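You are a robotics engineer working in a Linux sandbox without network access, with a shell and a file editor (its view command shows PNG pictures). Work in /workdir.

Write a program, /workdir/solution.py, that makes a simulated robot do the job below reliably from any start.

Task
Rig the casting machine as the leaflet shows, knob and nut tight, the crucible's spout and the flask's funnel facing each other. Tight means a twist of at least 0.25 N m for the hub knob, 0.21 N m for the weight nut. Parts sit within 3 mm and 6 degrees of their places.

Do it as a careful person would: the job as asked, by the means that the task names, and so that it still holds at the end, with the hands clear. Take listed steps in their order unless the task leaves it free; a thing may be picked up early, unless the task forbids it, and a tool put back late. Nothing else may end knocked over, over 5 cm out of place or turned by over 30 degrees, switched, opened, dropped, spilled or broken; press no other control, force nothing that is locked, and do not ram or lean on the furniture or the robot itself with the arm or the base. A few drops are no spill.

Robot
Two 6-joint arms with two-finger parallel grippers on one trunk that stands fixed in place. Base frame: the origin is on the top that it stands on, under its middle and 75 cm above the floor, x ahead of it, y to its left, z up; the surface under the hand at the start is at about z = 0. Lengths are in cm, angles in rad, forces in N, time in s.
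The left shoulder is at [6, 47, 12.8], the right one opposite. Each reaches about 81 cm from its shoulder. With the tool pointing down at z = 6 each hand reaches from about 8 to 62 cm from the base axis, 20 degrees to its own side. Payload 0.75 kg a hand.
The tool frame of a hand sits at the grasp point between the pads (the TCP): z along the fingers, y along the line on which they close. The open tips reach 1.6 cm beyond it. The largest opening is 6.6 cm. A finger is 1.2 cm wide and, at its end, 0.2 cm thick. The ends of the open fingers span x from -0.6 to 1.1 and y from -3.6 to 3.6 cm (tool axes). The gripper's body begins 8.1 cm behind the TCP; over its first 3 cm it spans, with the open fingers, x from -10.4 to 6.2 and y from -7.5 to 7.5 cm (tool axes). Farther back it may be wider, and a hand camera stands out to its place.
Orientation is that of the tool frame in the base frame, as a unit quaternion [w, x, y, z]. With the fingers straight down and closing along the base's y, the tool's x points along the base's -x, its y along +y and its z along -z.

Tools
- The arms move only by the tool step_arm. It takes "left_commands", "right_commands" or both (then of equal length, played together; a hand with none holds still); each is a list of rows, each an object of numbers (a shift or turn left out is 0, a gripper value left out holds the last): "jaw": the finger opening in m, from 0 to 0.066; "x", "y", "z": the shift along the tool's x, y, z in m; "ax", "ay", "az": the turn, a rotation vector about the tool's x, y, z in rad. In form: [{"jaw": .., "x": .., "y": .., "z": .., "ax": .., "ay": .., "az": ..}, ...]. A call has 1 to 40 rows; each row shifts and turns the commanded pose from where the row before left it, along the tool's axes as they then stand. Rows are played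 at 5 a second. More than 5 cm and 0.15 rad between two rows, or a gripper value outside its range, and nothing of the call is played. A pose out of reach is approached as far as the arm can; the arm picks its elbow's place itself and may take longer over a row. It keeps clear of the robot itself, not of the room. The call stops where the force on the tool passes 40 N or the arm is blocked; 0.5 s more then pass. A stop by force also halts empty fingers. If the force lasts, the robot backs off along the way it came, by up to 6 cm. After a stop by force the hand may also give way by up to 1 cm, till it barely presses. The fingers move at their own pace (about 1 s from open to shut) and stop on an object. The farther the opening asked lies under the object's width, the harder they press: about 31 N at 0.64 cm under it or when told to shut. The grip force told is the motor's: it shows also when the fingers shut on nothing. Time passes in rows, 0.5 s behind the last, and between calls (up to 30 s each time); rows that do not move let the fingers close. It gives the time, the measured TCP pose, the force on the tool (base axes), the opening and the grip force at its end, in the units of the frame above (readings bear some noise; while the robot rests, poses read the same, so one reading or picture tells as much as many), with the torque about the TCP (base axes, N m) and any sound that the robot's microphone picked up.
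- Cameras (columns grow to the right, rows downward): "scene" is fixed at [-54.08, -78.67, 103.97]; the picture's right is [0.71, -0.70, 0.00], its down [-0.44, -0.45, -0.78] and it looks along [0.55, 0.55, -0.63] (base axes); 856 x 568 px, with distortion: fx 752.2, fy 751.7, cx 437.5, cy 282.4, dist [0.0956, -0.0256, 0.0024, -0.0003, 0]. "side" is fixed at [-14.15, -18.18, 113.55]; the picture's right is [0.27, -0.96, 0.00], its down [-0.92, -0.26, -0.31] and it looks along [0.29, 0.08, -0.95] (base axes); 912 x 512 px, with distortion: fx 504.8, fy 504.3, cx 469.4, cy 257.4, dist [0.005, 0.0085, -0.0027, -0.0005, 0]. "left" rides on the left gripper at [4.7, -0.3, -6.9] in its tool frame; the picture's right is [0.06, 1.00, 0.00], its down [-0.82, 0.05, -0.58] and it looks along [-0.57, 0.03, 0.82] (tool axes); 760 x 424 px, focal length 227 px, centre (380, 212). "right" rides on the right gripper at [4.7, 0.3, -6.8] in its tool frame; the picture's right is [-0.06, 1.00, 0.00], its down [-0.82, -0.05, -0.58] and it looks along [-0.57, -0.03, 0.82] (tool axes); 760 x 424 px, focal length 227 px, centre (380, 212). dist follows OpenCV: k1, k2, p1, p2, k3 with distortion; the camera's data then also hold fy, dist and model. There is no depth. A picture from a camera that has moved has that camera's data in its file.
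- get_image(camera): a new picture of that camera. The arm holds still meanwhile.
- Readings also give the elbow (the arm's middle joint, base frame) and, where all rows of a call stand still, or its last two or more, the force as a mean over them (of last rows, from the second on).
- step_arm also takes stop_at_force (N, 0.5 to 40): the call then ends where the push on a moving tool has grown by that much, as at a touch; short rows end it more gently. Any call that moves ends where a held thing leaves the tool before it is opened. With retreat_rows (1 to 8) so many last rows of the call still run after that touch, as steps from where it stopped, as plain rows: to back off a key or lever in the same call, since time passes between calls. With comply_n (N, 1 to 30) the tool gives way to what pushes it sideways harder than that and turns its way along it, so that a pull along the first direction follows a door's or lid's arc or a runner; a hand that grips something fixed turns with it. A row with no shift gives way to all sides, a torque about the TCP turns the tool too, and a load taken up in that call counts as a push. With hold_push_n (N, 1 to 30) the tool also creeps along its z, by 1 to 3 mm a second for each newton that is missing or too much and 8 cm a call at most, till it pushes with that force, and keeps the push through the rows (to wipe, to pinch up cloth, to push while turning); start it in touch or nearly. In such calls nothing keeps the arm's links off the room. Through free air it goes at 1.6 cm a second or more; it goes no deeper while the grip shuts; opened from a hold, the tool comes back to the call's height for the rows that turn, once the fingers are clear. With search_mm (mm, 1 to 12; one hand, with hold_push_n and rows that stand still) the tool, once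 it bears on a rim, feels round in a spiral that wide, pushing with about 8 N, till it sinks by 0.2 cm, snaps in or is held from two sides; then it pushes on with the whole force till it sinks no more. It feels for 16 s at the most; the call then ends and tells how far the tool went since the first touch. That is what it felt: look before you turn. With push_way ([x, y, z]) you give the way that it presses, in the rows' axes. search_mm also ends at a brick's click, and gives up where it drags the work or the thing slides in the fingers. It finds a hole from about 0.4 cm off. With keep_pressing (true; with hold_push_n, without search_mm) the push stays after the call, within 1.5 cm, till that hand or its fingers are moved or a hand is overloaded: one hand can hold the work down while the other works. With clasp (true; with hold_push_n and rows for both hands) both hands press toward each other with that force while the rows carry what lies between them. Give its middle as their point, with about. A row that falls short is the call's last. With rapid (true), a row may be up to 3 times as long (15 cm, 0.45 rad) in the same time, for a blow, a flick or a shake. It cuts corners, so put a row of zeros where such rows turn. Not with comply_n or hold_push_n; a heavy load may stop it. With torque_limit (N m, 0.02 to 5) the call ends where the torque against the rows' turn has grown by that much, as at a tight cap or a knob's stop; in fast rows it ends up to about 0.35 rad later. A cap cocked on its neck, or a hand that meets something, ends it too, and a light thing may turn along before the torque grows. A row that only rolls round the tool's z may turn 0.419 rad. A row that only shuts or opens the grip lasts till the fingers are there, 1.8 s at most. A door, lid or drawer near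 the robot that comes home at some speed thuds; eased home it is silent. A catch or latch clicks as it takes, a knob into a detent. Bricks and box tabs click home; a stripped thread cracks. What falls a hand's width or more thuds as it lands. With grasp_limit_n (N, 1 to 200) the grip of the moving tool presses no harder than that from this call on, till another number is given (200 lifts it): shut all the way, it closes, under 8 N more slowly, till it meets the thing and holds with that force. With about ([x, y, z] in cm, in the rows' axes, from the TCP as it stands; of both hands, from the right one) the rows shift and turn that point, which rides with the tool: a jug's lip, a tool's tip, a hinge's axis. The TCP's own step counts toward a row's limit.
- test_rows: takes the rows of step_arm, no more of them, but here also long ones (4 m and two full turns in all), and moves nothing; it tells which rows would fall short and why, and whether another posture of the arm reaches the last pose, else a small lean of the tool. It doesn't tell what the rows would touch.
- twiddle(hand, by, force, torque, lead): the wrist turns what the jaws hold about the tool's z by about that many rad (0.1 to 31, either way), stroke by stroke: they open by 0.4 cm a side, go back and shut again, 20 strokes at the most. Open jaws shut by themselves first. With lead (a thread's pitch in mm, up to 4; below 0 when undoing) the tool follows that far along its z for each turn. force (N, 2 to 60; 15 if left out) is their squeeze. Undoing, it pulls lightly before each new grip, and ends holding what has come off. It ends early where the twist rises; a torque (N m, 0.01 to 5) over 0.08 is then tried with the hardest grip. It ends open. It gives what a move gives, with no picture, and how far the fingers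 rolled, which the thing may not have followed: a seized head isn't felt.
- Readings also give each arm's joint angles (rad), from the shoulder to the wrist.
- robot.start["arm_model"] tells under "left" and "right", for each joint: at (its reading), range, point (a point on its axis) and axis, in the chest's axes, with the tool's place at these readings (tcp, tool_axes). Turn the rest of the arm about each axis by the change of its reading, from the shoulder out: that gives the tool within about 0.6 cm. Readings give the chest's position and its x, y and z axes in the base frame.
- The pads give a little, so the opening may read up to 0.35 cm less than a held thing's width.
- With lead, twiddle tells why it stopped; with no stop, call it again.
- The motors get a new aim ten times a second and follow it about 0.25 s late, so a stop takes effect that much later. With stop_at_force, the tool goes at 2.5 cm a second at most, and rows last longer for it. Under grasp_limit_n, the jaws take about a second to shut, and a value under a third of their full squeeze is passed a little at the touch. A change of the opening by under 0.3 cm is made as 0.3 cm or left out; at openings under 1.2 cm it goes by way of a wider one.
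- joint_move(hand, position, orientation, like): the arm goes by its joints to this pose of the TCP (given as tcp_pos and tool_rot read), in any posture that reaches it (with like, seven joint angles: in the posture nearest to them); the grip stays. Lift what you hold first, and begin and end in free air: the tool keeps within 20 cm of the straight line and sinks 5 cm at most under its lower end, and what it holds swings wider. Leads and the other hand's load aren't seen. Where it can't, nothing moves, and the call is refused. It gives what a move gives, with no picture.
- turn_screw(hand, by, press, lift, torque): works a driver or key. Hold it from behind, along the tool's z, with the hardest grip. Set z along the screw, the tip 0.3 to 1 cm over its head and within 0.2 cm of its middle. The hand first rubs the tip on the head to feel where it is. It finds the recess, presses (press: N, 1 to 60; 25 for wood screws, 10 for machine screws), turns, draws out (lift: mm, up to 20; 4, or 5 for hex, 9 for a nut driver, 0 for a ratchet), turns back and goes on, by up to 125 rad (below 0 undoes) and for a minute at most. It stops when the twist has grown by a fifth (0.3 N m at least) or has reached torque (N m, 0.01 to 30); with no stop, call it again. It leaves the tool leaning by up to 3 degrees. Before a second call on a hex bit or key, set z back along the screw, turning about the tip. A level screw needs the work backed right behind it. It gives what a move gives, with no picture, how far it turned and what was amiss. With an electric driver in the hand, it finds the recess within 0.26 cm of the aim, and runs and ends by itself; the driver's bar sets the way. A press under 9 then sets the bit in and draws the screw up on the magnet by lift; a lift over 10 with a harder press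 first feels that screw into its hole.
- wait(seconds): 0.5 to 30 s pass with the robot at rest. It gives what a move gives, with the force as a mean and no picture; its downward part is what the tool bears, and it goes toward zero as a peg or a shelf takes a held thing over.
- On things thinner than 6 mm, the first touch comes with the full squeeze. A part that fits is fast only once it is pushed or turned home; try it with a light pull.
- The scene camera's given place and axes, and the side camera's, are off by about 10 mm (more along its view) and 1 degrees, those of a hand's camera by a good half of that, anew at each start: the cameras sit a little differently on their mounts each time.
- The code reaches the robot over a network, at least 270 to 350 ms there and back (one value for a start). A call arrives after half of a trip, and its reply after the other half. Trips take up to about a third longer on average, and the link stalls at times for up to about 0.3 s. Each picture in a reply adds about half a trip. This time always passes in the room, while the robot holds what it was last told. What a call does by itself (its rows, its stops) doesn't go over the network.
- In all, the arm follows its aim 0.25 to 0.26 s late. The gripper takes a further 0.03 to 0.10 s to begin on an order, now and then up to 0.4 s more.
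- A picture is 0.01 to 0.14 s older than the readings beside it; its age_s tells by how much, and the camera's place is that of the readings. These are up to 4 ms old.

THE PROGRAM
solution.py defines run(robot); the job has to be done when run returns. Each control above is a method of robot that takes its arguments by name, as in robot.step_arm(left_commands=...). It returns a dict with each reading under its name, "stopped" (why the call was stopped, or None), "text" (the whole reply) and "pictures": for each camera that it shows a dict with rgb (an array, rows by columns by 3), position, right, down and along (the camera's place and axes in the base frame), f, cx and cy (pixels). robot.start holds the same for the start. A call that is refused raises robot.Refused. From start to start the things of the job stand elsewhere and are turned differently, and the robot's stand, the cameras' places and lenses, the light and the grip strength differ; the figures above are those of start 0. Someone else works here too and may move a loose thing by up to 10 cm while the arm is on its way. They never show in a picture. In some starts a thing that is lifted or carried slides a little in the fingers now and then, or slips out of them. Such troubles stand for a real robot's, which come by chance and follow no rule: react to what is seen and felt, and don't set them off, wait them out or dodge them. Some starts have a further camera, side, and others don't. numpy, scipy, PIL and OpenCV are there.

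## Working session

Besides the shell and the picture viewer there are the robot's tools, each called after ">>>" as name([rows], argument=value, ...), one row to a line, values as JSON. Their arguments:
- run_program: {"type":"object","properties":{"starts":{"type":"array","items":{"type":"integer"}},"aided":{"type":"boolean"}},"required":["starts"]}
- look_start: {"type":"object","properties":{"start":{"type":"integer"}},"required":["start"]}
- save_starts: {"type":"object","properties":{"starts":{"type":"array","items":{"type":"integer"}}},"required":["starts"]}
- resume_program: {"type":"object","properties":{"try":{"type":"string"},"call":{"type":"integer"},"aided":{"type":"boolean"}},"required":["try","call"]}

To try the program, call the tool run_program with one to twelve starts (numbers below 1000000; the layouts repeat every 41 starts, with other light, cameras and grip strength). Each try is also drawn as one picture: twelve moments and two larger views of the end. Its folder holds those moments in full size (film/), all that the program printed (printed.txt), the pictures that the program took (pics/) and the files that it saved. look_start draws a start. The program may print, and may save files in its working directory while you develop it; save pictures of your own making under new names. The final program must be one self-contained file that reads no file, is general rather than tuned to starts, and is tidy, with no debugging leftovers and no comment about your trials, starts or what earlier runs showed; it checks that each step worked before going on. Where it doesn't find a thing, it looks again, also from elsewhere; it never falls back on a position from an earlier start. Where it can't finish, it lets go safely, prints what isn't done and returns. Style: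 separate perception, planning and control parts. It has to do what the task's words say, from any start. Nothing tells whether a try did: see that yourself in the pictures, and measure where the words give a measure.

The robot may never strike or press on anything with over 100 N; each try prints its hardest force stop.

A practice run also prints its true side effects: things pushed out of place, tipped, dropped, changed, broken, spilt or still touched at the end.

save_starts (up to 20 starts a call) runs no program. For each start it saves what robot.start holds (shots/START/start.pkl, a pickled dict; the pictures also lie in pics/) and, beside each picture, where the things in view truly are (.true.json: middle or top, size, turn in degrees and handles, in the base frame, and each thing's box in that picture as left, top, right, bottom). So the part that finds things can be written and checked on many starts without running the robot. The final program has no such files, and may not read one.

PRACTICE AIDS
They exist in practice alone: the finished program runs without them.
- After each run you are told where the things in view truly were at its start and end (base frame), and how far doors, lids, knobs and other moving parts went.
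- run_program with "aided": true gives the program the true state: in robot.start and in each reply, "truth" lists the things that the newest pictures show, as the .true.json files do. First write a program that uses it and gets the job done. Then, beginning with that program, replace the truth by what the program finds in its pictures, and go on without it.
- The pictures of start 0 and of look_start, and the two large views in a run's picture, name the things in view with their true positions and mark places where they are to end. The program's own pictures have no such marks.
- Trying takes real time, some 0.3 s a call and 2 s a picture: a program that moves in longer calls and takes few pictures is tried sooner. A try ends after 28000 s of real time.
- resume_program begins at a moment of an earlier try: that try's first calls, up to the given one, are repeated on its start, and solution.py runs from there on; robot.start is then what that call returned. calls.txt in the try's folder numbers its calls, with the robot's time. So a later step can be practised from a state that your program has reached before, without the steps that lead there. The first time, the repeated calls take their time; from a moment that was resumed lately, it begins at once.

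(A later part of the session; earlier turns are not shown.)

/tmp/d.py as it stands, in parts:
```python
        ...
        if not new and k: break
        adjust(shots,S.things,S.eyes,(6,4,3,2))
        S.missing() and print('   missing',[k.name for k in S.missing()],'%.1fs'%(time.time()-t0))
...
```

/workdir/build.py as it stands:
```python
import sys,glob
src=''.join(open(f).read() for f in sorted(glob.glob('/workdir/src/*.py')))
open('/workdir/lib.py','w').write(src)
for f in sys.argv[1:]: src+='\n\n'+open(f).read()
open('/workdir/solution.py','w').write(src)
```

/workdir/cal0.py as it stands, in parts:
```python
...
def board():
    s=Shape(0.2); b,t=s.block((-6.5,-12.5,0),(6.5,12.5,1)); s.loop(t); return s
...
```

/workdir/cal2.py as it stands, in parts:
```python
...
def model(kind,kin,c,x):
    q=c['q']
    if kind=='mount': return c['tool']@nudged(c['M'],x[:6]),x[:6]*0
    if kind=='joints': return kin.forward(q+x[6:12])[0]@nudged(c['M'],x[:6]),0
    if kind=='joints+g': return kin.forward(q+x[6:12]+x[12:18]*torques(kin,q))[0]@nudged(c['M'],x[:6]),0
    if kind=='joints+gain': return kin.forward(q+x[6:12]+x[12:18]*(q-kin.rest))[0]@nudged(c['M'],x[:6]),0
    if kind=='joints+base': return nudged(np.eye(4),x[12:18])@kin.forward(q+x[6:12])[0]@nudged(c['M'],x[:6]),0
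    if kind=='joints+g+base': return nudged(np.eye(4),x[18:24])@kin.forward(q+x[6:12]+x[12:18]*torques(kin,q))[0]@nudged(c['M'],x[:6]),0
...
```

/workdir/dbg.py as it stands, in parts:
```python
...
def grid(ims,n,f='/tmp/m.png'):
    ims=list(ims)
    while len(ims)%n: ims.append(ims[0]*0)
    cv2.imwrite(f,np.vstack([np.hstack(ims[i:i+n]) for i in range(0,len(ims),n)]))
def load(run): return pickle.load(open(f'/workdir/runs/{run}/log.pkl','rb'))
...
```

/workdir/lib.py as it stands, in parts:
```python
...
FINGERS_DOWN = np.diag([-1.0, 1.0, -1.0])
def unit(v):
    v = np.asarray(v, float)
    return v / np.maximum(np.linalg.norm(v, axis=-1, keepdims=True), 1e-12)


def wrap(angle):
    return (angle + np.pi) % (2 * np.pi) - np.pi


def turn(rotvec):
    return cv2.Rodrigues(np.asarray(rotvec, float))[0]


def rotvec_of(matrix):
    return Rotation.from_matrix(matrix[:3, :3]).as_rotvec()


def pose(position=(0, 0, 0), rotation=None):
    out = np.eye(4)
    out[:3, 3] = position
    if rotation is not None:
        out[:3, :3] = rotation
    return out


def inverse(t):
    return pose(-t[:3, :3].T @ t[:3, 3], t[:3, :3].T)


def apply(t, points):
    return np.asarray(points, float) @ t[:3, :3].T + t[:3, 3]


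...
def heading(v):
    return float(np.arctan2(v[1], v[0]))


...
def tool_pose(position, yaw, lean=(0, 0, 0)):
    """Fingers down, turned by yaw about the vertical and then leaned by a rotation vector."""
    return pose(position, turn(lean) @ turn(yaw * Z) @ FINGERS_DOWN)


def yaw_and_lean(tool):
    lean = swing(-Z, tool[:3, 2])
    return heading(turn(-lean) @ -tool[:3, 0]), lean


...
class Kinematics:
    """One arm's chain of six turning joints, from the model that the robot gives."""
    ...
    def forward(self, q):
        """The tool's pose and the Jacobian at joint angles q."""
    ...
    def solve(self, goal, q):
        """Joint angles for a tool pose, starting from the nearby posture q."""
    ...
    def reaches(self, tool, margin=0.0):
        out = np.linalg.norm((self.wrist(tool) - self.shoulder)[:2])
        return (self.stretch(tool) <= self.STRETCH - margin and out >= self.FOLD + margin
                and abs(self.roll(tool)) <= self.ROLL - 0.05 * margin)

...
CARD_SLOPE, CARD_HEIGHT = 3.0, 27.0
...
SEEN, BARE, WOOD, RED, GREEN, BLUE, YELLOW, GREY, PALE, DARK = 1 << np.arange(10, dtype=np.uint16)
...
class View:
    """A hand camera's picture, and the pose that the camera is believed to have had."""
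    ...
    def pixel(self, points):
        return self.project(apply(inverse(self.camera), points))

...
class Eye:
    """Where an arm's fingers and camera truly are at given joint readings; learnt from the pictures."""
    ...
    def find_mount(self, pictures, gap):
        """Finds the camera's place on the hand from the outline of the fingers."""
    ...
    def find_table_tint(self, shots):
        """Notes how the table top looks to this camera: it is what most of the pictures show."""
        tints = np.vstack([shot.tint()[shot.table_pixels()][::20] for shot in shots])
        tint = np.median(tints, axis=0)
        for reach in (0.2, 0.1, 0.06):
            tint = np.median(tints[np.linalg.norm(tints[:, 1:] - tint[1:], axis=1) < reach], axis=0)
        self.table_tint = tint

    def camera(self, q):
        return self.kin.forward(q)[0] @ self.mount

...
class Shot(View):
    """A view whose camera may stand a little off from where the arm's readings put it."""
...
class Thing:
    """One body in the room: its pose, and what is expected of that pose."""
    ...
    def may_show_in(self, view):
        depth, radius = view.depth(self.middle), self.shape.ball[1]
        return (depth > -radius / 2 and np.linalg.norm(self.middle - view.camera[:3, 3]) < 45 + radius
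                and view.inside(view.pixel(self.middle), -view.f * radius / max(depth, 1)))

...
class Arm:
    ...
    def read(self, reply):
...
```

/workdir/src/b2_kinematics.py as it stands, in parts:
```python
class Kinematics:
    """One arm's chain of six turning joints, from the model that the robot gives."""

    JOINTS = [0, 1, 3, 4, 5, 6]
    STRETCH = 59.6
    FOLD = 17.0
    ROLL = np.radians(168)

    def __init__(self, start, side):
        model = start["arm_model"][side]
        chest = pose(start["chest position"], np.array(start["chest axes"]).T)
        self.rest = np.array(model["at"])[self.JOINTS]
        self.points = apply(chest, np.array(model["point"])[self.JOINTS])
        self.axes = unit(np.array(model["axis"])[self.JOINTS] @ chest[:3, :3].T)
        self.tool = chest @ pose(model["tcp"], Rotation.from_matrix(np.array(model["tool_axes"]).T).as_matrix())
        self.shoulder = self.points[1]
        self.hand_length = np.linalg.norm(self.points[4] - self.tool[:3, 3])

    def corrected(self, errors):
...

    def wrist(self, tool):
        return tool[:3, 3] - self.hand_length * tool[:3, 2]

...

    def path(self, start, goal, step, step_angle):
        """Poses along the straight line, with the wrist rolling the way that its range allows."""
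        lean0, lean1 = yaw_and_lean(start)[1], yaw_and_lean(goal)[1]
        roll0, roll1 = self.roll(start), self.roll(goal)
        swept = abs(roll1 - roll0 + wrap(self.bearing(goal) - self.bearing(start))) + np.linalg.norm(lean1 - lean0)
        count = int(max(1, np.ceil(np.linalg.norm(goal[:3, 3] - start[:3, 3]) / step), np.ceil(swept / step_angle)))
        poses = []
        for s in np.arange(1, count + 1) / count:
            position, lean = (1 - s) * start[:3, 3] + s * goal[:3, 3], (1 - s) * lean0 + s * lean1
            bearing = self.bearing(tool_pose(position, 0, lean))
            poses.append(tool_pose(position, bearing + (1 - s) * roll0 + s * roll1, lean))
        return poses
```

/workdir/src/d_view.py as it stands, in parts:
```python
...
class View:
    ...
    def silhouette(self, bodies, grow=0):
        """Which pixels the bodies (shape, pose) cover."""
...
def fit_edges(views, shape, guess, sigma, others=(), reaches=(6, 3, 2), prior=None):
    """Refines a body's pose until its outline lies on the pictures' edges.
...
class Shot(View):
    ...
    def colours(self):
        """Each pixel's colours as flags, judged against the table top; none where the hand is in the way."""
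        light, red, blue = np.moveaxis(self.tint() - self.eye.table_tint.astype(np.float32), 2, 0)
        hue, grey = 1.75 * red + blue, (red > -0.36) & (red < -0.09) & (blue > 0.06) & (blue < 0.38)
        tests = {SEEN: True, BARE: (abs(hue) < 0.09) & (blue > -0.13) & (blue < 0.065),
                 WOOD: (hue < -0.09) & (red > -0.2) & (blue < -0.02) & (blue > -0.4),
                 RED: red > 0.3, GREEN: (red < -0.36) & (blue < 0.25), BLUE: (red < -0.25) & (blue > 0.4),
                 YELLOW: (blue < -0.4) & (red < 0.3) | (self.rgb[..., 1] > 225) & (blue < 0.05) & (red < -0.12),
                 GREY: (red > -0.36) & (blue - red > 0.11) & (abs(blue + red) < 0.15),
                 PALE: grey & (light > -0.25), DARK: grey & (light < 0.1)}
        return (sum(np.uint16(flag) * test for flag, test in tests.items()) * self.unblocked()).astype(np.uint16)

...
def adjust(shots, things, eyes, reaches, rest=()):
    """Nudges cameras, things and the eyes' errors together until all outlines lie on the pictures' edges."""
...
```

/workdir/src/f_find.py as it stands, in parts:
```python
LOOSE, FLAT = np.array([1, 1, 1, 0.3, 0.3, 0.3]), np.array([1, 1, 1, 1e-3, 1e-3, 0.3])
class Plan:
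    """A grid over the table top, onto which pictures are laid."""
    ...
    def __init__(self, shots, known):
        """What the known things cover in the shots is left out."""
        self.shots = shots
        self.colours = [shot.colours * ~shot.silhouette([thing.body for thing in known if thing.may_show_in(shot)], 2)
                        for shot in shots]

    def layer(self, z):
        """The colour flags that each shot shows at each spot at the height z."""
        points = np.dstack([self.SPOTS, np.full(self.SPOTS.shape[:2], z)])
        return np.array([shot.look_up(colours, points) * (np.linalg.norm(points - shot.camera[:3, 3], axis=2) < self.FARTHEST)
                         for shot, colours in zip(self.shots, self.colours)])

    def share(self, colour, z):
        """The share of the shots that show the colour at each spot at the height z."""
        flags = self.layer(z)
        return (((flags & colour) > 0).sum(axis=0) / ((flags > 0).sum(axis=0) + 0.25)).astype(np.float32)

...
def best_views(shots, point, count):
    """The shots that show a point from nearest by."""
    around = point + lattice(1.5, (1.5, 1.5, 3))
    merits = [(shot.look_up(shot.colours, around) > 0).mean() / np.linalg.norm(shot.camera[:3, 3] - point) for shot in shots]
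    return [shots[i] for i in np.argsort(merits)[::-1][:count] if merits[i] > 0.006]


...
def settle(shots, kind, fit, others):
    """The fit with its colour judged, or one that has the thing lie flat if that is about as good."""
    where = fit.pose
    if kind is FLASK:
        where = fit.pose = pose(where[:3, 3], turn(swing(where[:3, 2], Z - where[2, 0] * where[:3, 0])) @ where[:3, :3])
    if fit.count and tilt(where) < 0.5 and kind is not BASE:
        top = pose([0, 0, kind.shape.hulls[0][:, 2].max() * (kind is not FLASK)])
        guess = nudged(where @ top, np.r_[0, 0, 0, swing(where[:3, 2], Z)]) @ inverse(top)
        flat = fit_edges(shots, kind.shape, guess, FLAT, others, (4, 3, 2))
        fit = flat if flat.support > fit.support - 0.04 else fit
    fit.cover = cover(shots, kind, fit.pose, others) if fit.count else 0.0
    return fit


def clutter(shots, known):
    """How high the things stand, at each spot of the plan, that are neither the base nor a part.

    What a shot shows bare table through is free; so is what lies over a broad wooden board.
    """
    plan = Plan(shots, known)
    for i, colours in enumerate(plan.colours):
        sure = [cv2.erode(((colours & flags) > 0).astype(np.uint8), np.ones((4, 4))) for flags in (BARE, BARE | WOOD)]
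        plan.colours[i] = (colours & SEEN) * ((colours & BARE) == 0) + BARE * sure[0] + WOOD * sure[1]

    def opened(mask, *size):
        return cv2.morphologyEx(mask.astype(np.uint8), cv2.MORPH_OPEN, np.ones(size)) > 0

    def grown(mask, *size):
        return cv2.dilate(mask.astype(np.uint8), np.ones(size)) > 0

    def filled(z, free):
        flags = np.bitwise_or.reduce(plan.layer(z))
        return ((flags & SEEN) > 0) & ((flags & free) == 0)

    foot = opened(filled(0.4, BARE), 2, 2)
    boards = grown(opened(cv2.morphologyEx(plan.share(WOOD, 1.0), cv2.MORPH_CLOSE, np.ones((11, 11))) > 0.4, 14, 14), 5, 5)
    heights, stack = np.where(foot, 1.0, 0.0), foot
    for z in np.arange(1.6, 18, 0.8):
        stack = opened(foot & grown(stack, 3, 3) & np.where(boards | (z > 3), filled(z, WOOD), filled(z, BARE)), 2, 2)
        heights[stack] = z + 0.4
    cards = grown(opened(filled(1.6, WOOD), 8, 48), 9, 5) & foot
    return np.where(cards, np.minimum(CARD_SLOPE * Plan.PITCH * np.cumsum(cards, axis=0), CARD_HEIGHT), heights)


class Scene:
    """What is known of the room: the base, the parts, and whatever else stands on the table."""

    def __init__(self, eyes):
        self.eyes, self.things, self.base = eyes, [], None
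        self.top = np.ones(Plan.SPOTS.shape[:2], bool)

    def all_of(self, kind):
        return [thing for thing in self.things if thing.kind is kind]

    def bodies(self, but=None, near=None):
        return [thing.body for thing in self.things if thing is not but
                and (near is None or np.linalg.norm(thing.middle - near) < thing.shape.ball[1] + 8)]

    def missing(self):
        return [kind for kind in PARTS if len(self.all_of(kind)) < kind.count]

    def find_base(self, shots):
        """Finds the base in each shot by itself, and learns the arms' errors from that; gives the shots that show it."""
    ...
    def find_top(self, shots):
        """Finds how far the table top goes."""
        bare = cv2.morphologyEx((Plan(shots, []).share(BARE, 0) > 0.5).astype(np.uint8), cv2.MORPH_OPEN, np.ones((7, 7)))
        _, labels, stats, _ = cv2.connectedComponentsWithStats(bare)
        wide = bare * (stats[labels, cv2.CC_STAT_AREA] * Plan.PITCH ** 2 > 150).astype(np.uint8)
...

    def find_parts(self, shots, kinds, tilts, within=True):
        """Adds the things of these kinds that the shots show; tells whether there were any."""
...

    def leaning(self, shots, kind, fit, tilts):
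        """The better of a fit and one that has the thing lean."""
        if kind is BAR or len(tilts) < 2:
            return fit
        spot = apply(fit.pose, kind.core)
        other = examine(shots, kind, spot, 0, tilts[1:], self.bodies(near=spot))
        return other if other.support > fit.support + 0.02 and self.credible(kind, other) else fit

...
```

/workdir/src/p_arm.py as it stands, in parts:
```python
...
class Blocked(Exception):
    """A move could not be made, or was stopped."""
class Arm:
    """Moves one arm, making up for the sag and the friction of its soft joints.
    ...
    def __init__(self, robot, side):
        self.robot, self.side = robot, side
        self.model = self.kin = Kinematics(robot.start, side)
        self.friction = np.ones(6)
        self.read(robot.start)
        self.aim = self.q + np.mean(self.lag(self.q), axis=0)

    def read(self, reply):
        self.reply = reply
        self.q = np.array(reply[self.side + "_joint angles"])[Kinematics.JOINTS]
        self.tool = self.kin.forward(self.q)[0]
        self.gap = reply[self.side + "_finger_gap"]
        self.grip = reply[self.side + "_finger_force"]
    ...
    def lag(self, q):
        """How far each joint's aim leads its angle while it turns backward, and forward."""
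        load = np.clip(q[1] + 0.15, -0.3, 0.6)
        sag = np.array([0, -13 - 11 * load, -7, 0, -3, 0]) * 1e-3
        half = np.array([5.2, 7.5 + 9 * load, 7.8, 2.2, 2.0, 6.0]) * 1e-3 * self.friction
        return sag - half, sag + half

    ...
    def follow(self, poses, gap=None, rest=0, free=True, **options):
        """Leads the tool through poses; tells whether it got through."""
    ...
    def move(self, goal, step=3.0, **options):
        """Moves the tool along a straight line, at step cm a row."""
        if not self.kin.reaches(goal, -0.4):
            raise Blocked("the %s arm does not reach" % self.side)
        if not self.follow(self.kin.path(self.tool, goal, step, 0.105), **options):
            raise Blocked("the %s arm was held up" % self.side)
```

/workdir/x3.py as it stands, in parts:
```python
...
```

View /tmp/m.png

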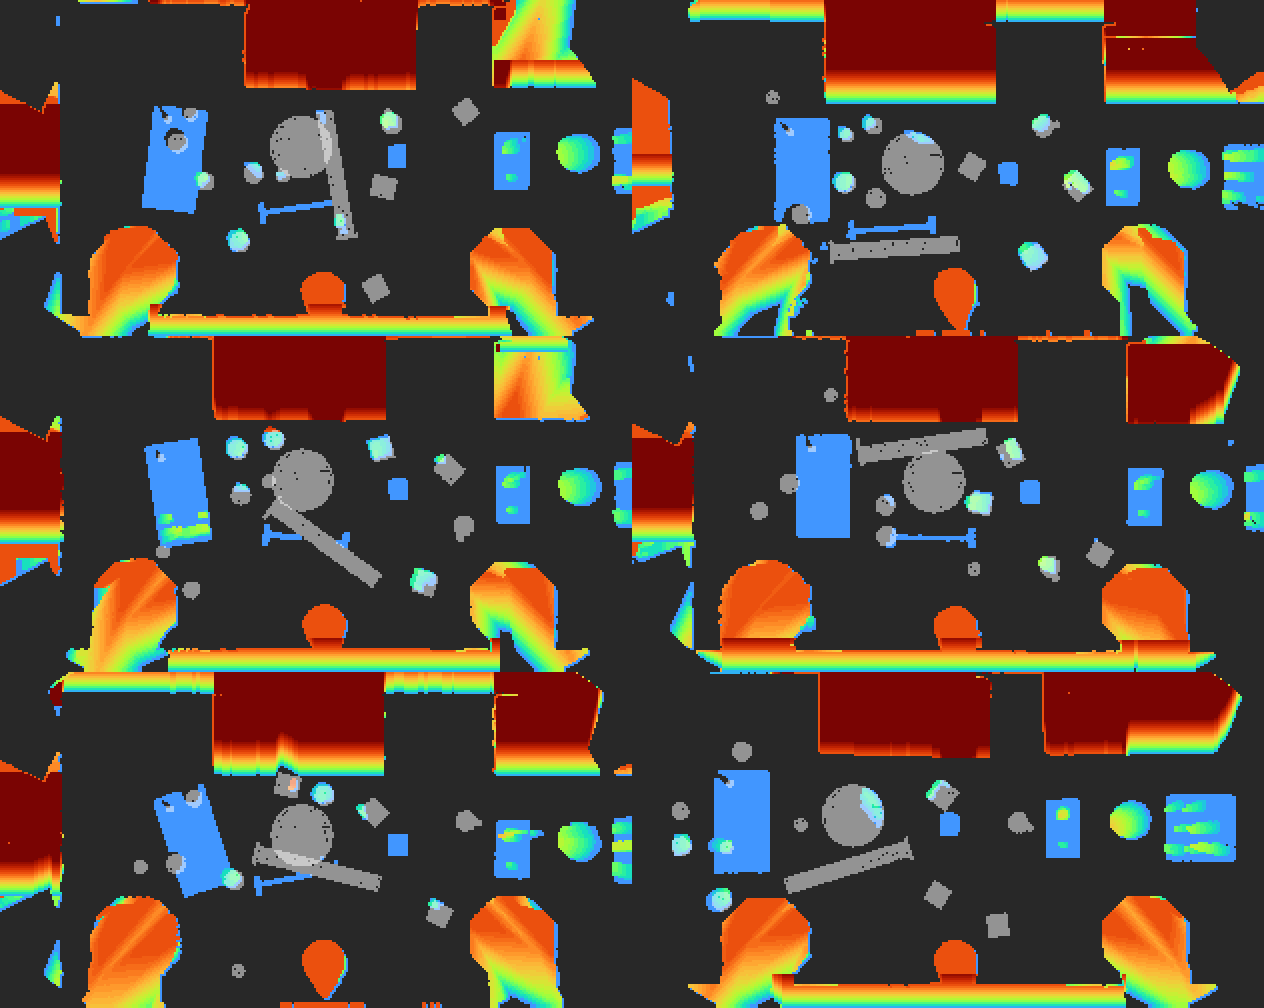

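```bash
cd /workdir && python3 - <<'E'
p='/workdir/src/d_view.py'; s=open(p).read()
s=s.replace("WOOD: (hue < -0.09) & (red > -0.2) & (blue < -0.02) & (blue > -0.4),","WOOD: (hue < -0.09) & (blue > -0.4) & np.where(glare, blue < 0.08, (red > -0.2) & (blue < -0.02)),")
s=s.replace("YELLOW: (blue < -0.4) & (red < 0.3) | (self.rgb[..., 1] > 225) & (blue < 0.05) & (red < -0.12),","YELLOW: np.where(glare & (red < -0.12), blue < 0.05, (blue < -0.4) & (red < 0.3)),")
s=s.replace("        hue, grey = 1.75 * red + blue, (red > -0.36) & (red < -0.09) & (blue > 0.06) & (blue < 0.38)\n","        hue, glare = 1.75 * red + blue, self.rgb[..., 0] > 240\n        grey = (red > -0.36) & (red < -0.09) & (blue > 0.06) & (blue < 0.38)\n")
open(p,'w').write(s)
p='/workdir/src/f_find.py'; s=open(p).read()
s=s.replace('''        self.colours = [shot.colours * ~shot.silhouette([thing.body for thing in known if thing.may_show_in(shot)], 2)
                        for shot in shots]
''','''        self.colours = [shot.colours * ~shot.silhouette([thing.body for thing in known], 2) for shot in shots]
''')
a=s.index('def clutter('); b=s.index('class Scene:')
s=s[:a]+'''def opened(mask, *size):
    return cv2.morphologyEx(mask.astype(np.uint8), cv2.MORPH_OPEN, np.ones(size)) > 0


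def grown(mask, *size):
    return cv2.dilate(mask.astype(np.uint8), np.ones(size)) > 0


def clutter(shots, known):
    """How high the things stand, at each spot of the plan, that are neither the base nor a part.

    What a shot shows bare table through is free, and so is what lies over a broad wooden board.
    Whatever stands wide across the far side is a leaflet that leans back.
    """
    plan = Plan(shots, known)
    wooden = ~grown(~grown(plan.share(WOOD, 1.0) > 0.4, 11, 11), 11, 11)
    boards = grown(opened(wooden, 15, 15), 5, 5)
    for i, colours in enumerate(plan.colours):
        bare, low = (~grown((colours & flags) == 0, 4, 4) for flags in (BARE, BARE | WOOD))
        plan.colours[i] = (colours & SEEN) * ((colours & BARE) == 0) + BARE * bare + WOOD * low

    def filled(z, free):
        flags = np.bitwise_or.reduce(plan.layer(z))
        return ((flags & SEEN) > 0) & ((flags & free) == 0)

    foot = opened(filled(0.4, BARE), 3, 3) | opened(filled(0.8, BARE) & wooden, 1, 1)
    heights, stack = np.where(foot, 1.0, 0.0), foot
    for z in np.arange(1.6, 18, 0.8):
        stack = opened(foot & grown(stack, 3, 3) & np.where(boards | (z > 2.5), filled(z, WOOD), filled(z, BARE)), 3, 3)
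        heights[stack] = z + 0.4
    cards = grown(opened(filled(1.6, WOOD) & (Plan.SPOTS[..., 0] > 30), 9, 49), 9, 5) & foot
    return np.where(cards, np.minimum(CARD_SLOPE * Plan.PITCH * np.cumsum(cards, axis=0), CARD_HEIGHT), heights)


'''+s[b:]
s=s.replace('''    def leaning(self''','''    def refine(self, shots):
        """Fits the things, the cameras and the arms' errors to all the shots together."""
        adjust(shots, self.things, self.eyes, (6, 4, 3))
        for i, thing in enumerate(self.things):
            if thing is not self.base:
                views, others = best_views(shots, thing.core, 6), self.bodies(but=thing)
                fit = fit_edges(views, thing.shape, thing.pose, LOOSE, others, (3, 2))
                self.things[i] = Thing(thing.kind, settle(views, thing.kind, fit, others).pose)
        adjust(shots, self.things, self.eyes, (2, 2))

    def leaning(self''')
s=s.replace("fit = flat if flat.support > fit.support - 0.04 else fit","fit = flat if flat.support > fit.support - 0.05 else fit")
open(p,'w').write(s)
p='/tmp/d.py'; s=open(p).read()
s=s.replace("adjust(shots,S.things,S.eyes,(6,4,3,2))","S.refine(shots)")
open(p,'w').write(s)
E
python3 build.py x_log.py x3.py
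./py /tmp/d.py 0 2 3 5 6 > /tmp/o1 2>&1 & ./py /tmp/d.py 10 11 15 16 22 29 > /tmp/o2 2>&1; wait; cat /tmp/o1 /tmp/o2 | grep  '!!\|Err';  ./py -c "
from dbg import *
grid([cv2.imread('/tmp/h%d.png'%s) for s in (0,2,6,16,22,29)],2)"
```

```text
    arm 0.84, weigh 0.78, weigh 0.83, weigh 0.83, carri 0.82, rod 0.71, cruci 0.68, knob 0.68, washe 0.86, !!nut 0.62 e0.7 dy0 tilt59/53, cradl 0.82, flask 0.67 16s
    arm 0.89, weigh 0.80, weigh 0.83, weigh 0.85, carri 0.78, rod 0.66, nut 0.75, cruci 0.69, cradl 0.69, !!knob 0.66 e0.2 dy0 tilt0/5, flask 0.64, washe 0.79 12s
```

View /tmp/m.png

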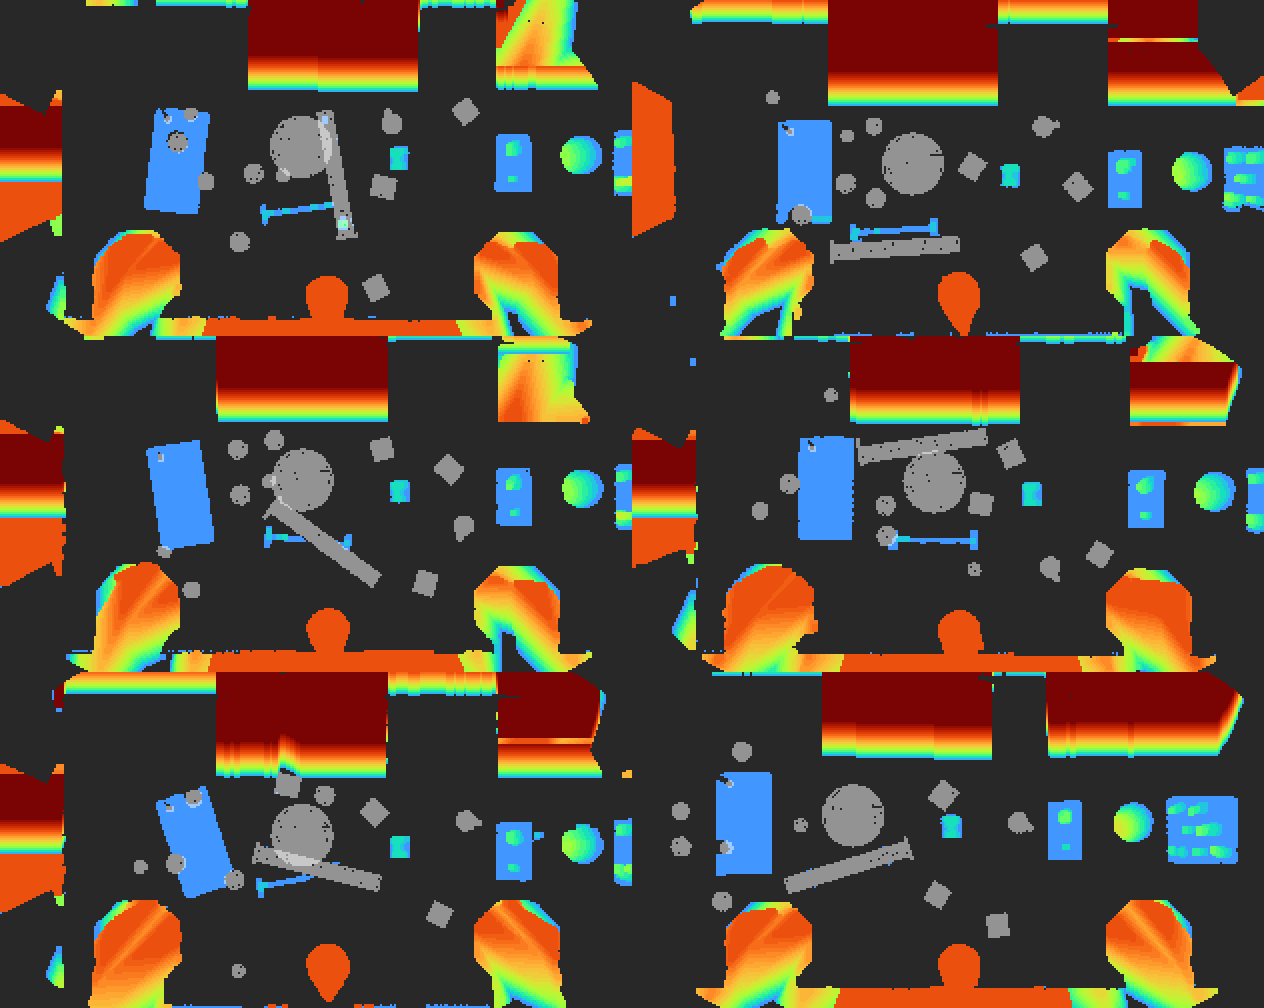

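```bash
cd /workdir
cp /tmp/d.py offdet.py
python3 - <<'E'
p='/workdir/src/p_arm.py'; s=open(p).read()
s=s.replace('''        self.model = self.kin = Kinematics(robot.start, side)
        self.friction = np.ones(6)
        self.read(robot.start)
        self.aim = self.q + np.mean(self.lag(self.q), axis=0)

    def read(self, reply):
        self.reply = reply
        self.q = np.array(reply[self.side + "_joint angles"])[Kinematics.JOINTS]
        self.tool = self.kin.forward(self.q)[0]
''','''        self.model = Kinematics(robot.start, side)
        self.read(robot.start)
        self.aim = self.q + np.mean(self.lag(self.q), axis=0)
        picture = robot.start["pictures"][side]
        axes = Rotation.from_matrix(np.column_stack([picture[key] for key in ("right", "down", "along")])).as_matrix()
        self.eye = Eye(self.model, inverse(self.model.forward(self.q)[0]) @ pose(picture["position"], axes))

    @property
    def kin(self):
        return self.eye.kin

    @property
    def tool(self):
        return self.kin.forward(self.q)[0]

    def picture(self):
        return self.robot.get_image(camera=self.side)["pictures"][self.side]

    def read(self, reply):
        self.reply = reply
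        self.q = np.array(reply[self.side + "_joint angles"])[Kinematics.JOINTS]
''')
s=s.replace(" * 1e-3 * self.friction"," * 1e-3")
s=s.replace('''        if not self.kin.reaches(goal, -0.4):
            raise Blocked("the %s arm does not reach" % self.side)
''','')
open(p,'w').write(s)
E
cat > x_log.py <<'E'
import pickle, time
np.set_printoptions(precision=2,suppress=True,linewidth=170)
def err(A,g): return (A.tool[:3,3]-g[:3,3])*10, np.degrees(rotvec_of(A.tool[:3,:3]@g[:3,:3].T))
SURVEY=[(33,22,24,0,0),(35,26,23,0,0.45),(30,10,23,-90,0.1),(30,30,24,-80,-0.1),(25,12,24,-170,0.0),(17,20,23,-175,0.3),(31,30,24,90,0.0),(32,46,24,85,0.25)]
def survey(robot):
    L=Arm(robot,'left'); R=Arm(robot,'right'); shots=[]
    R.move(tool_pose([28,-45,30],0))
    for A,sg in ((L,1),(R,-1)):
        got=[]
        for k,(x,y,z,yaw,nod) in enumerate(SURVEY):
            A.move(tool_pose([x,sg*y,z],sg*np.radians(yaw))@pose(rotation=turn(-nod*Y)),rest=4); got.append((A.picture(),A.q))
        A.move(tool_pose([28,sg*45,30],0))
        A.eye.find_mount([p for p,q in got],A.gap)
        mine=[Shot(p,A.eye,q,6.6) for p,q in got]; A.eye.find_table_tint(mine); shots+=mine
    S=Scene([L.eye,R.eye]); S.find_base(shots); S.find_top(shots)
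    for k in range(3):
        new=S.find_parts(shots,S.missing(),[0,0.35,0.7,1.1,1.57] if k else [0,0.35])
        if not new and k: break
        S.refine(shots)
    print('missing',[k.name for k in S.missing()])
    S.heights=clutter(shots,S.things)
    return L,R,S,shots
def dump_state(L,R,S,f='state.pkl'):
    pickle.dump(dict(eyes=[(A.eye.mount,A.eye.errors,A.eye.table_tint) for A in(L,R)],things=[(t.kind.name,t.pose) for t in S.things],top=S.top,heights=S.heights,start={k:v for k,v in L.robot.start.items()}),open(f,'wb'))
E
cat > x4.py <<'E'
def run(robot):
    L,R,S,shots=survey(robot); dump_state(L,R,S); log=[]
    def horiz(roll): return pose([25,-20,24],turn(-np.pi/2*X)@turn(roll*Z)@FINGERS_DOWN)
    L.move(tool_pose([25,0,26],0)); L.move(horiz(0),rest=3)
    R.move(tool_pose([22,-40,40],np.pi/2)); R.move(tool_pose([24,-17,39],np.pi/2)@pose(rotation=turn(-0.1*Y)),rest=4)
    for gap,rolls in((6.6,(0,-45,-90,-135)),(3.0,(-90,0,45,90))):
      for roll in rolls:
        try:
            q=L.kin.solve(horiz(0),L.q) if roll==0 and not log else q0
            q0=q; qq=q+np.radians(roll)*np.eye(6)[5]
            n=int(abs(qq[5]-L.q[5])/0.12)+1
            L.follow([L.kin.forward(L.q+(qq-L.q)*(i+1)/n)[0] for i in range(n)],gap=gap,rest=6)
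            log.append(dict(pic=R.picture(),cam=R.eye.camera(R.q),tool=L.tool,gap=L.gap,mount=L.eye.mount))
        except Exception as e: print(roll,e)
    pickle.dump(log,open('log.pkl','wb'))
E
python3 build.py x_log.py x4.py
```

```text
(no output)
```

>>> run_program(starts=[2])

```text
start 2: the program crashed; ended at 117 s after 40 calls; force stops 0; side effects: none; picture: runs/011_start2/film.png
truly, at the start (base frame, cm): casting arm middle [11.4, 16.0, 3.7], turned 94.0 degrees; thick washer middle [49.0, 46.4, 0.4], turned 100.0 degrees; counterweight middle [27.7, 28.2, 0.7], turned 51.0 degrees; counterweight middle [23.9, 20.6, 0.7], turned 171.0 degrees; counterweight middle [19.8, 39.2, 1.7], turned -164.0 degrees; stop rod middle [40.5, 42.0, 6.0], turned -90.0 degrees; flask cradle middle [31.8, -3.4, 1.4], turned -123.0 degrees; plaster flask middle [26.8, -29.7, 2.5], turned -139.0 degrees; crucible carriage middle [9.2, -18.9, 0.9], turned 34.0 degrees; crucible middle [42.0, -21.8, 1.9], turned -82.0 degrees; hub knob middle [42.0, 21.1, 1.1], turned -110.0 degrees; weight nut middle [39.5, 27.7, 0.8], turned 51.0 degrees; flask chock middle [29.5, -13.0, 1.2], turned -90.0 degrees; arm rest middle [15.8, 16.1, 0.6], turned -86.0 degrees; casting machine leaflet middle [56.9, 11.5, 13.3], turned -90.0 degrees; weight board middle [30.5, 38.5, 1.5], turned -90.0 degrees
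truly, at the end (base frame, cm): casting arm middle [11.4, 16.0, 3.7], turned 94.0 degrees; thick washer middle [49.0, 46.4, 0.4], turned 100.0 degrees; counterweight middle [27.7, 28.2, 0.7], turned 51.0 degrees; counterweight middle [23.9, 20.6, 0.7], turned 171.0 degrees; counterweight middle [19.8, 39.2, 1.7], turned -164.0 degrees; stop rod middle [40.5, 42.0, 6.0], turned -90.0 degrees; flask cradle middle [31.8, -3.4, 1.4], turned -123.0 degrees; plaster flask middle [26.8, -29.7, 2.5], turned -139.0 degrees; crucible carriage middle [9.2, -18.9, 0.9], turned 34.0 degrees; crucible middle [42.0, -21.8, 1.9], turned -82.0 degrees; hub knob middle [42.0, 21.1, 1.1], turned -110.0 degrees; weight nut middle [39.5, 27.7, 0.8], turned 51.0 degrees; flask chock middle [29.5, -13.0, 1.2], turned -90.0 degrees; stepped stick middle [32.0, -41.5, 8.0], turned -90.0 degrees; end knob middle [24.5, -41.5, 2.0], turned -90.0 degrees; stick board middle [28.5, -41.5, 1.0], turned -90.0 degrees
missing []
Traceback (most recent call last):
  File "solution.py", line 1260, in run
    R.move(tool_pose([22,-40,40],np.pi/2)); R.move(tool_pose([24,-17,39],np.pi/2)@pose(rotation=turn(-0.1*Y)),rest=4)
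    ~~~~~~^^^^^^^^^^^^^^^^^^^^^^^^^^^^^^^^
  File "solution.py", line 1227, in move
    raise Blocked("the %s arm was held up" % self.side)
<run_path>.Blocked: the right arm was held up
```

```bash
cd /workdir && tail -n 3 runs/011_start2/calls.txt | cut -c1-700; ./py - <<'E'
from off import *
d=load('010_start0'); m=d['start']['arm_model']['right']
for k,v in m.items(): print(k,np.array(v).round(3).tolist())
E
```

```text
38 108.5 s step_arm
39 113.2 s step_arm
40 117.0 s step_arm
at [0.894, 0.224, 0.0, 1.203, 0.001, 1.737, 0.886]
range [[-3.054, 3.054], [-1.815, 1.222], [0.0, 0.0], [0.035, 3.107], [-3.054, 3.054], [-1.833, 2.199], [-3.054, 3.054]]
point [[6.0, -47.0, -4.8], [6.0, -47.0, 0.0], [6.0, -47.0, 0.0], [13.8, -37.29, 27.94], [26.19, -21.85, 30.81], [32.39, -14.14, 32.25], [32.24, -14.31, 21.78]]
axis [[0.0, 0.0, 1.0], [-0.78, 0.626, 0.0], [0.0, 0.0, 0.0], [-0.78, 0.626, 0.0], [0.62, 0.772, 0.144], [-0.78, 0.626, 0.001], [-0.014, -0.016, -1.0]]Traceback (most recent call last):
  File "<stdin>", line 3, in <module>
numpy._core._exceptions._UFuncOutputCastingError: Cannot cast ufunc 'multiply' output from dtype('float64') to dtype('bool') with casting rule 'same_kind'
```

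```bash
cd /workdir && python3 - <<'E'
p='/workdir/src/b2_kinematics.py'; s=open(p).read()
s=s.replace('''    STRETCH = 59.6
    FOLD = 17.0
    ROLL = np.radians(168)
''','''    STRETCH, FOLD, BEND, ROLL = 59.6, 17.0, (0.3, 2.12), 2.93
''')
s=s.replace('''        self.hand_length = np.linalg.norm(self.points[4] - self.tool[:3, 3])
''','''        self.upper, self.fore, self.hand = np.linalg.norm(np.diff([*self.points[[1, 2, 4]], self.tool[:3, 3]], axis=0), axis=1)
''')
a=s.index('    def wrist(self'); b=s.index('    def path(')
s=s[:a]+'''    def wrist(self, tools):
        return tools[..., :3, 3] - self.hand * tools[..., :3, 2]

    def bearing(self, tool):
        return heading(self.wrist(tool) - self.shoulder)

    def wrist_angles(self, tools):
        """How far the hand is bent from the forearm, and how far it is rolled, for an array of poses."""
        to = self.wrist(tools) - self.shoulder
        span, out = np.linalg.norm(to, axis=-1), np.hypot(to[..., 0], to[..., 1])
        cosine = (span ** 2 + self.fore ** 2 - self.upper ** 2) / (2 * span * self.fore)
        slope = np.arctan2(out, to[..., 2]) + np.arccos(np.clip(cosine, -1, 1))
        forearm = unit(to * [1, 1, 0]) * np.sin(slope)[..., None] + Z * np.cos(slope)[..., None]
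        x, y, z = np.moveaxis(np.einsum("...i,...ij->...j", forearm, tools[..., :3, :3]), -1, 0)
        return np.arccos(np.clip(z, -1, 1)), np.arctan2(-y, -x)

    def leeway(self, tools):
        """How far each pose lies inside the arm's reach; a tenth of a radian at the wrist counts as 1 cm."""
        to, (bend, roll) = self.wrist(tools) - self.shoulder, self.wrist_angles(tools)
        return np.min([self.STRETCH - np.linalg.norm(to, axis=-1), np.hypot(to[..., 0], to[..., 1]) - self.FOLD,
                       10 * (bend - self.BEND[0]), 10 * (self.BEND[1] - bend), 10 * (self.ROLL - abs(roll))], axis=0)

    def roll(self, tool):
        """How far the tool is turned about the vertical from the arm's own plane."""
        wrist_roll = self.wrist_angles(tool)[1]
        return wrist_roll + wrap(yaw_and_lean(tool)[0] - self.bearing(tool) - wrist_roll)

'''+s[b:]
open(p,'w').write(s)
E
sed -i 's/R.move(tool_pose(\[22,-40,40\],np.pi\/2)); R.move(tool_pose(\[24,-17,39\]/R.move(tool_pose([30,-35,37],np.pi\/2)); R.move(tool_pose([24,-17,38]/' x4.py
python3 build.py x_log.py x4.py; ./py - <<'E'
from off import *
for run in('010_start0','009_start1'):
  d=load(run)
  for e in d['log'][2::4]:
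    k=Kinematics(d['start'],e['side']); q=np.array(e['r'][e['side']+'_joint angles'])[k.JOINTS]; T=k.forward(q)[0]
    print(e['side'],q[3:],np.array(k.wrist_angles(T)),'%.2f %.1f'%(k.roll(T),k.leeway(T)))
for p in([30,-35,37],[24,-17,38]): print(k.leeway(tool_pose(p,np.pi/2)))
E
```

```text
left [0.   1.62 0.75] [1.62 0.75] 0.75 5.0
left [ 0.    1.64 -1.89] [ 1.64 -1.89] -1.89 4.8
left [0.   1.64 0.28] [1.64 0.28] 0.28 4.8
right [-0.07  1.66 -0.75] [1.66 0.75] 0.74 4.6
right [-0.24  1.61  1.7 ] [ 1.61 -1.7 ] -1.70 5.1
left [-0.4   1.19  0.94] [1.19 0.94] 0.85 8.9
left [-0.09  1.87  2.37] [1.87 2.37] 2.39 1.1
left [-0.05  1.71 -2.48] [ 1.71 -2.48] -2.47 4.1
left [0.02 1.39 0.63] [1.39 0.63] 0.63 7.3
left [-0.02  1.41  0.28] [1.41 0.28] 0.28 7.1
left [0.14 1.63 1.91] [1.63 1.91] 1.90 4.9
right [-0.39  1.19  0.94] [ 1.19 -0.94] -0.85 8.9
right [-0.39  1.2   0.94] [ 1.2  -0.94] -0.86 9.0
right [-0.01  1.48 -2.05] [1.48 2.05] 2.05 6.4
right [-0.17  1.42  0.59] [ 1.42 -0.59] -0.56 7.0
right [-0.04  1.43 -0.18] [1.43 0.18] 0.18 6.9
right [-0.05  1.77  0.62] [ 1.77 -0.63] -0.64 3.5
right [ 0.    1.4  -2.78] [1.4  2.78] 2.78 1.5
0.7917118865726058
-0.20227421339343632
```

>>> run_program(starts=[2], aided=true)

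```text
start 2: the program ran to its end; ended at 154 s after 57 calls; force stops 0; side effects: none; picture: runs/012_start2/film.png
truly, at the start (base frame, cm): casting arm middle [11.4, 16.0, 3.7], turned 94.0 degrees; thick washer middle [49.0, 46.4, 0.4], turned 100.0 degrees; counterweight middle [27.7, 28.2, 0.7], turned 51.0 degrees; counterweight middle [23.9, 20.6, 0.7], turned 171.0 degrees; counterweight middle [19.8, 39.2, 1.7], turned -164.0 degrees; stop rod middle [40.5, 42.0, 6.0], turned -90.0 degrees; flask cradle middle [31.8, -3.4, 1.4], turned -123.0 degrees; plaster flask middle [26.8, -29.7, 2.5], turned -139.0 degrees; crucible carriage middle [9.2, -18.9, 0.9], turned 34.0 degrees; crucible middle [42.0, -21.8, 1.9], turned -82.0 degrees; hub knob middle [42.0, 21.1, 1.1], turned -110.0 degrees; weight nut middle [39.5, 27.7, 0.8], turned 51.0 degrees; flask chock middle [29.5, -13.0, 1.2], turned -90.0 degrees; arm rest middle [15.8, 16.1, 0.6], turned -86.0 degrees; casting machine leaflet middle [56.9, 11.5, 13.3], turned -90.0 degrees; weight board middle [30.5, 38.5, 1.5], turned -90.0 degrees
truly, at the end (base frame, cm): casting arm middle [11.4, 16.0, 3.7], turned 94.0 degrees; thick washer middle [49.0, 46.4, 0.4], turned 100.0 degrees; counterweight middle [27.7, 28.2, 0.7], turned 51.0 degrees; counterweight middle [23.9, 20.6, 0.7], turned 171.0 degrees; counterweight middle [19.8, 39.2, 1.7], turned -164.0 degrees; stop rod middle [40.5, 42.0, 6.0], turned -90.0 degrees; flask cradle middle [31.8, -3.4, 1.4], turned -123.0 degrees; plaster flask middle [26.8, -29.7, 2.5], turned -139.0 degrees; crucible carriage middle [9.2, -18.9, 0.9], turned 34.0 degrees; crucible middle [42.0, -21.8, 1.9], turned -82.0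 degrees; hub knob middle [42.0, 21.1, 1.1], turned -110.0 degrees; weight nut middle [39.5, 27.7, 0.8], turned 51.0 degrees; flask chock middle [29.5, -13.0, 1.2], turned -90.0 degrees; stepped stick middle [32.0, -41.5, 8.0], turned -90.0 degrees; end knob middle [24.5, -41.5, 2.0], turned -90.0 degrees; stick board middle [28.5, -41.5, 1.0], turned -90.0 degrees
missing []
```

```bash
cd /workdir && cat > /tmp/g.py <<'E'
from off import *
log=pickle.load(open('runs/012_start2/log.pkl','rb')); ims=[]
for e in log:
    v=View(e['pic'],e['cam']); T=e['tool']; loc=apply(inverse(T),v.camera[:3,3])
    # rectify onto the plane through the tool axis that faces the camera
    ax=0 if abs(loc[1])>abs(loc[0]) else 1
    u,z=np.meshgrid(np.arange(-12,12,1/15),np.arange(-24,3,1/15)); P=np.zeros(u.shape+(3,)); P[...,ax]=u; P[...,2]=z
    px=v.pixel(apply(T,P)).astype(np.float32); im=cv2.remap(v.rgb[:,:,::-1],px[...,0],px[...,1],cv2.INTER_CUBIC); im=(255*(im/255.)**0.6).astype(np.uint8)
    for g in range(-12,12,2): im[::6,(g+12)*15]=(0,255,255) if g else (0,0,255)
    for g in range(-24,3,2): im[(g+24)*15,::6]=(0,255,255) if g else (0,0,255)
    cv2.putText(im,'%s %s gap %.1f'%('xy'[ax],loc.round(),e['gap']),(4,14),0,.45,(0,255,0)); ims.append(im)
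grid(ims,4)
E
./py /tmp/g.py
```

```text
(no output)
```

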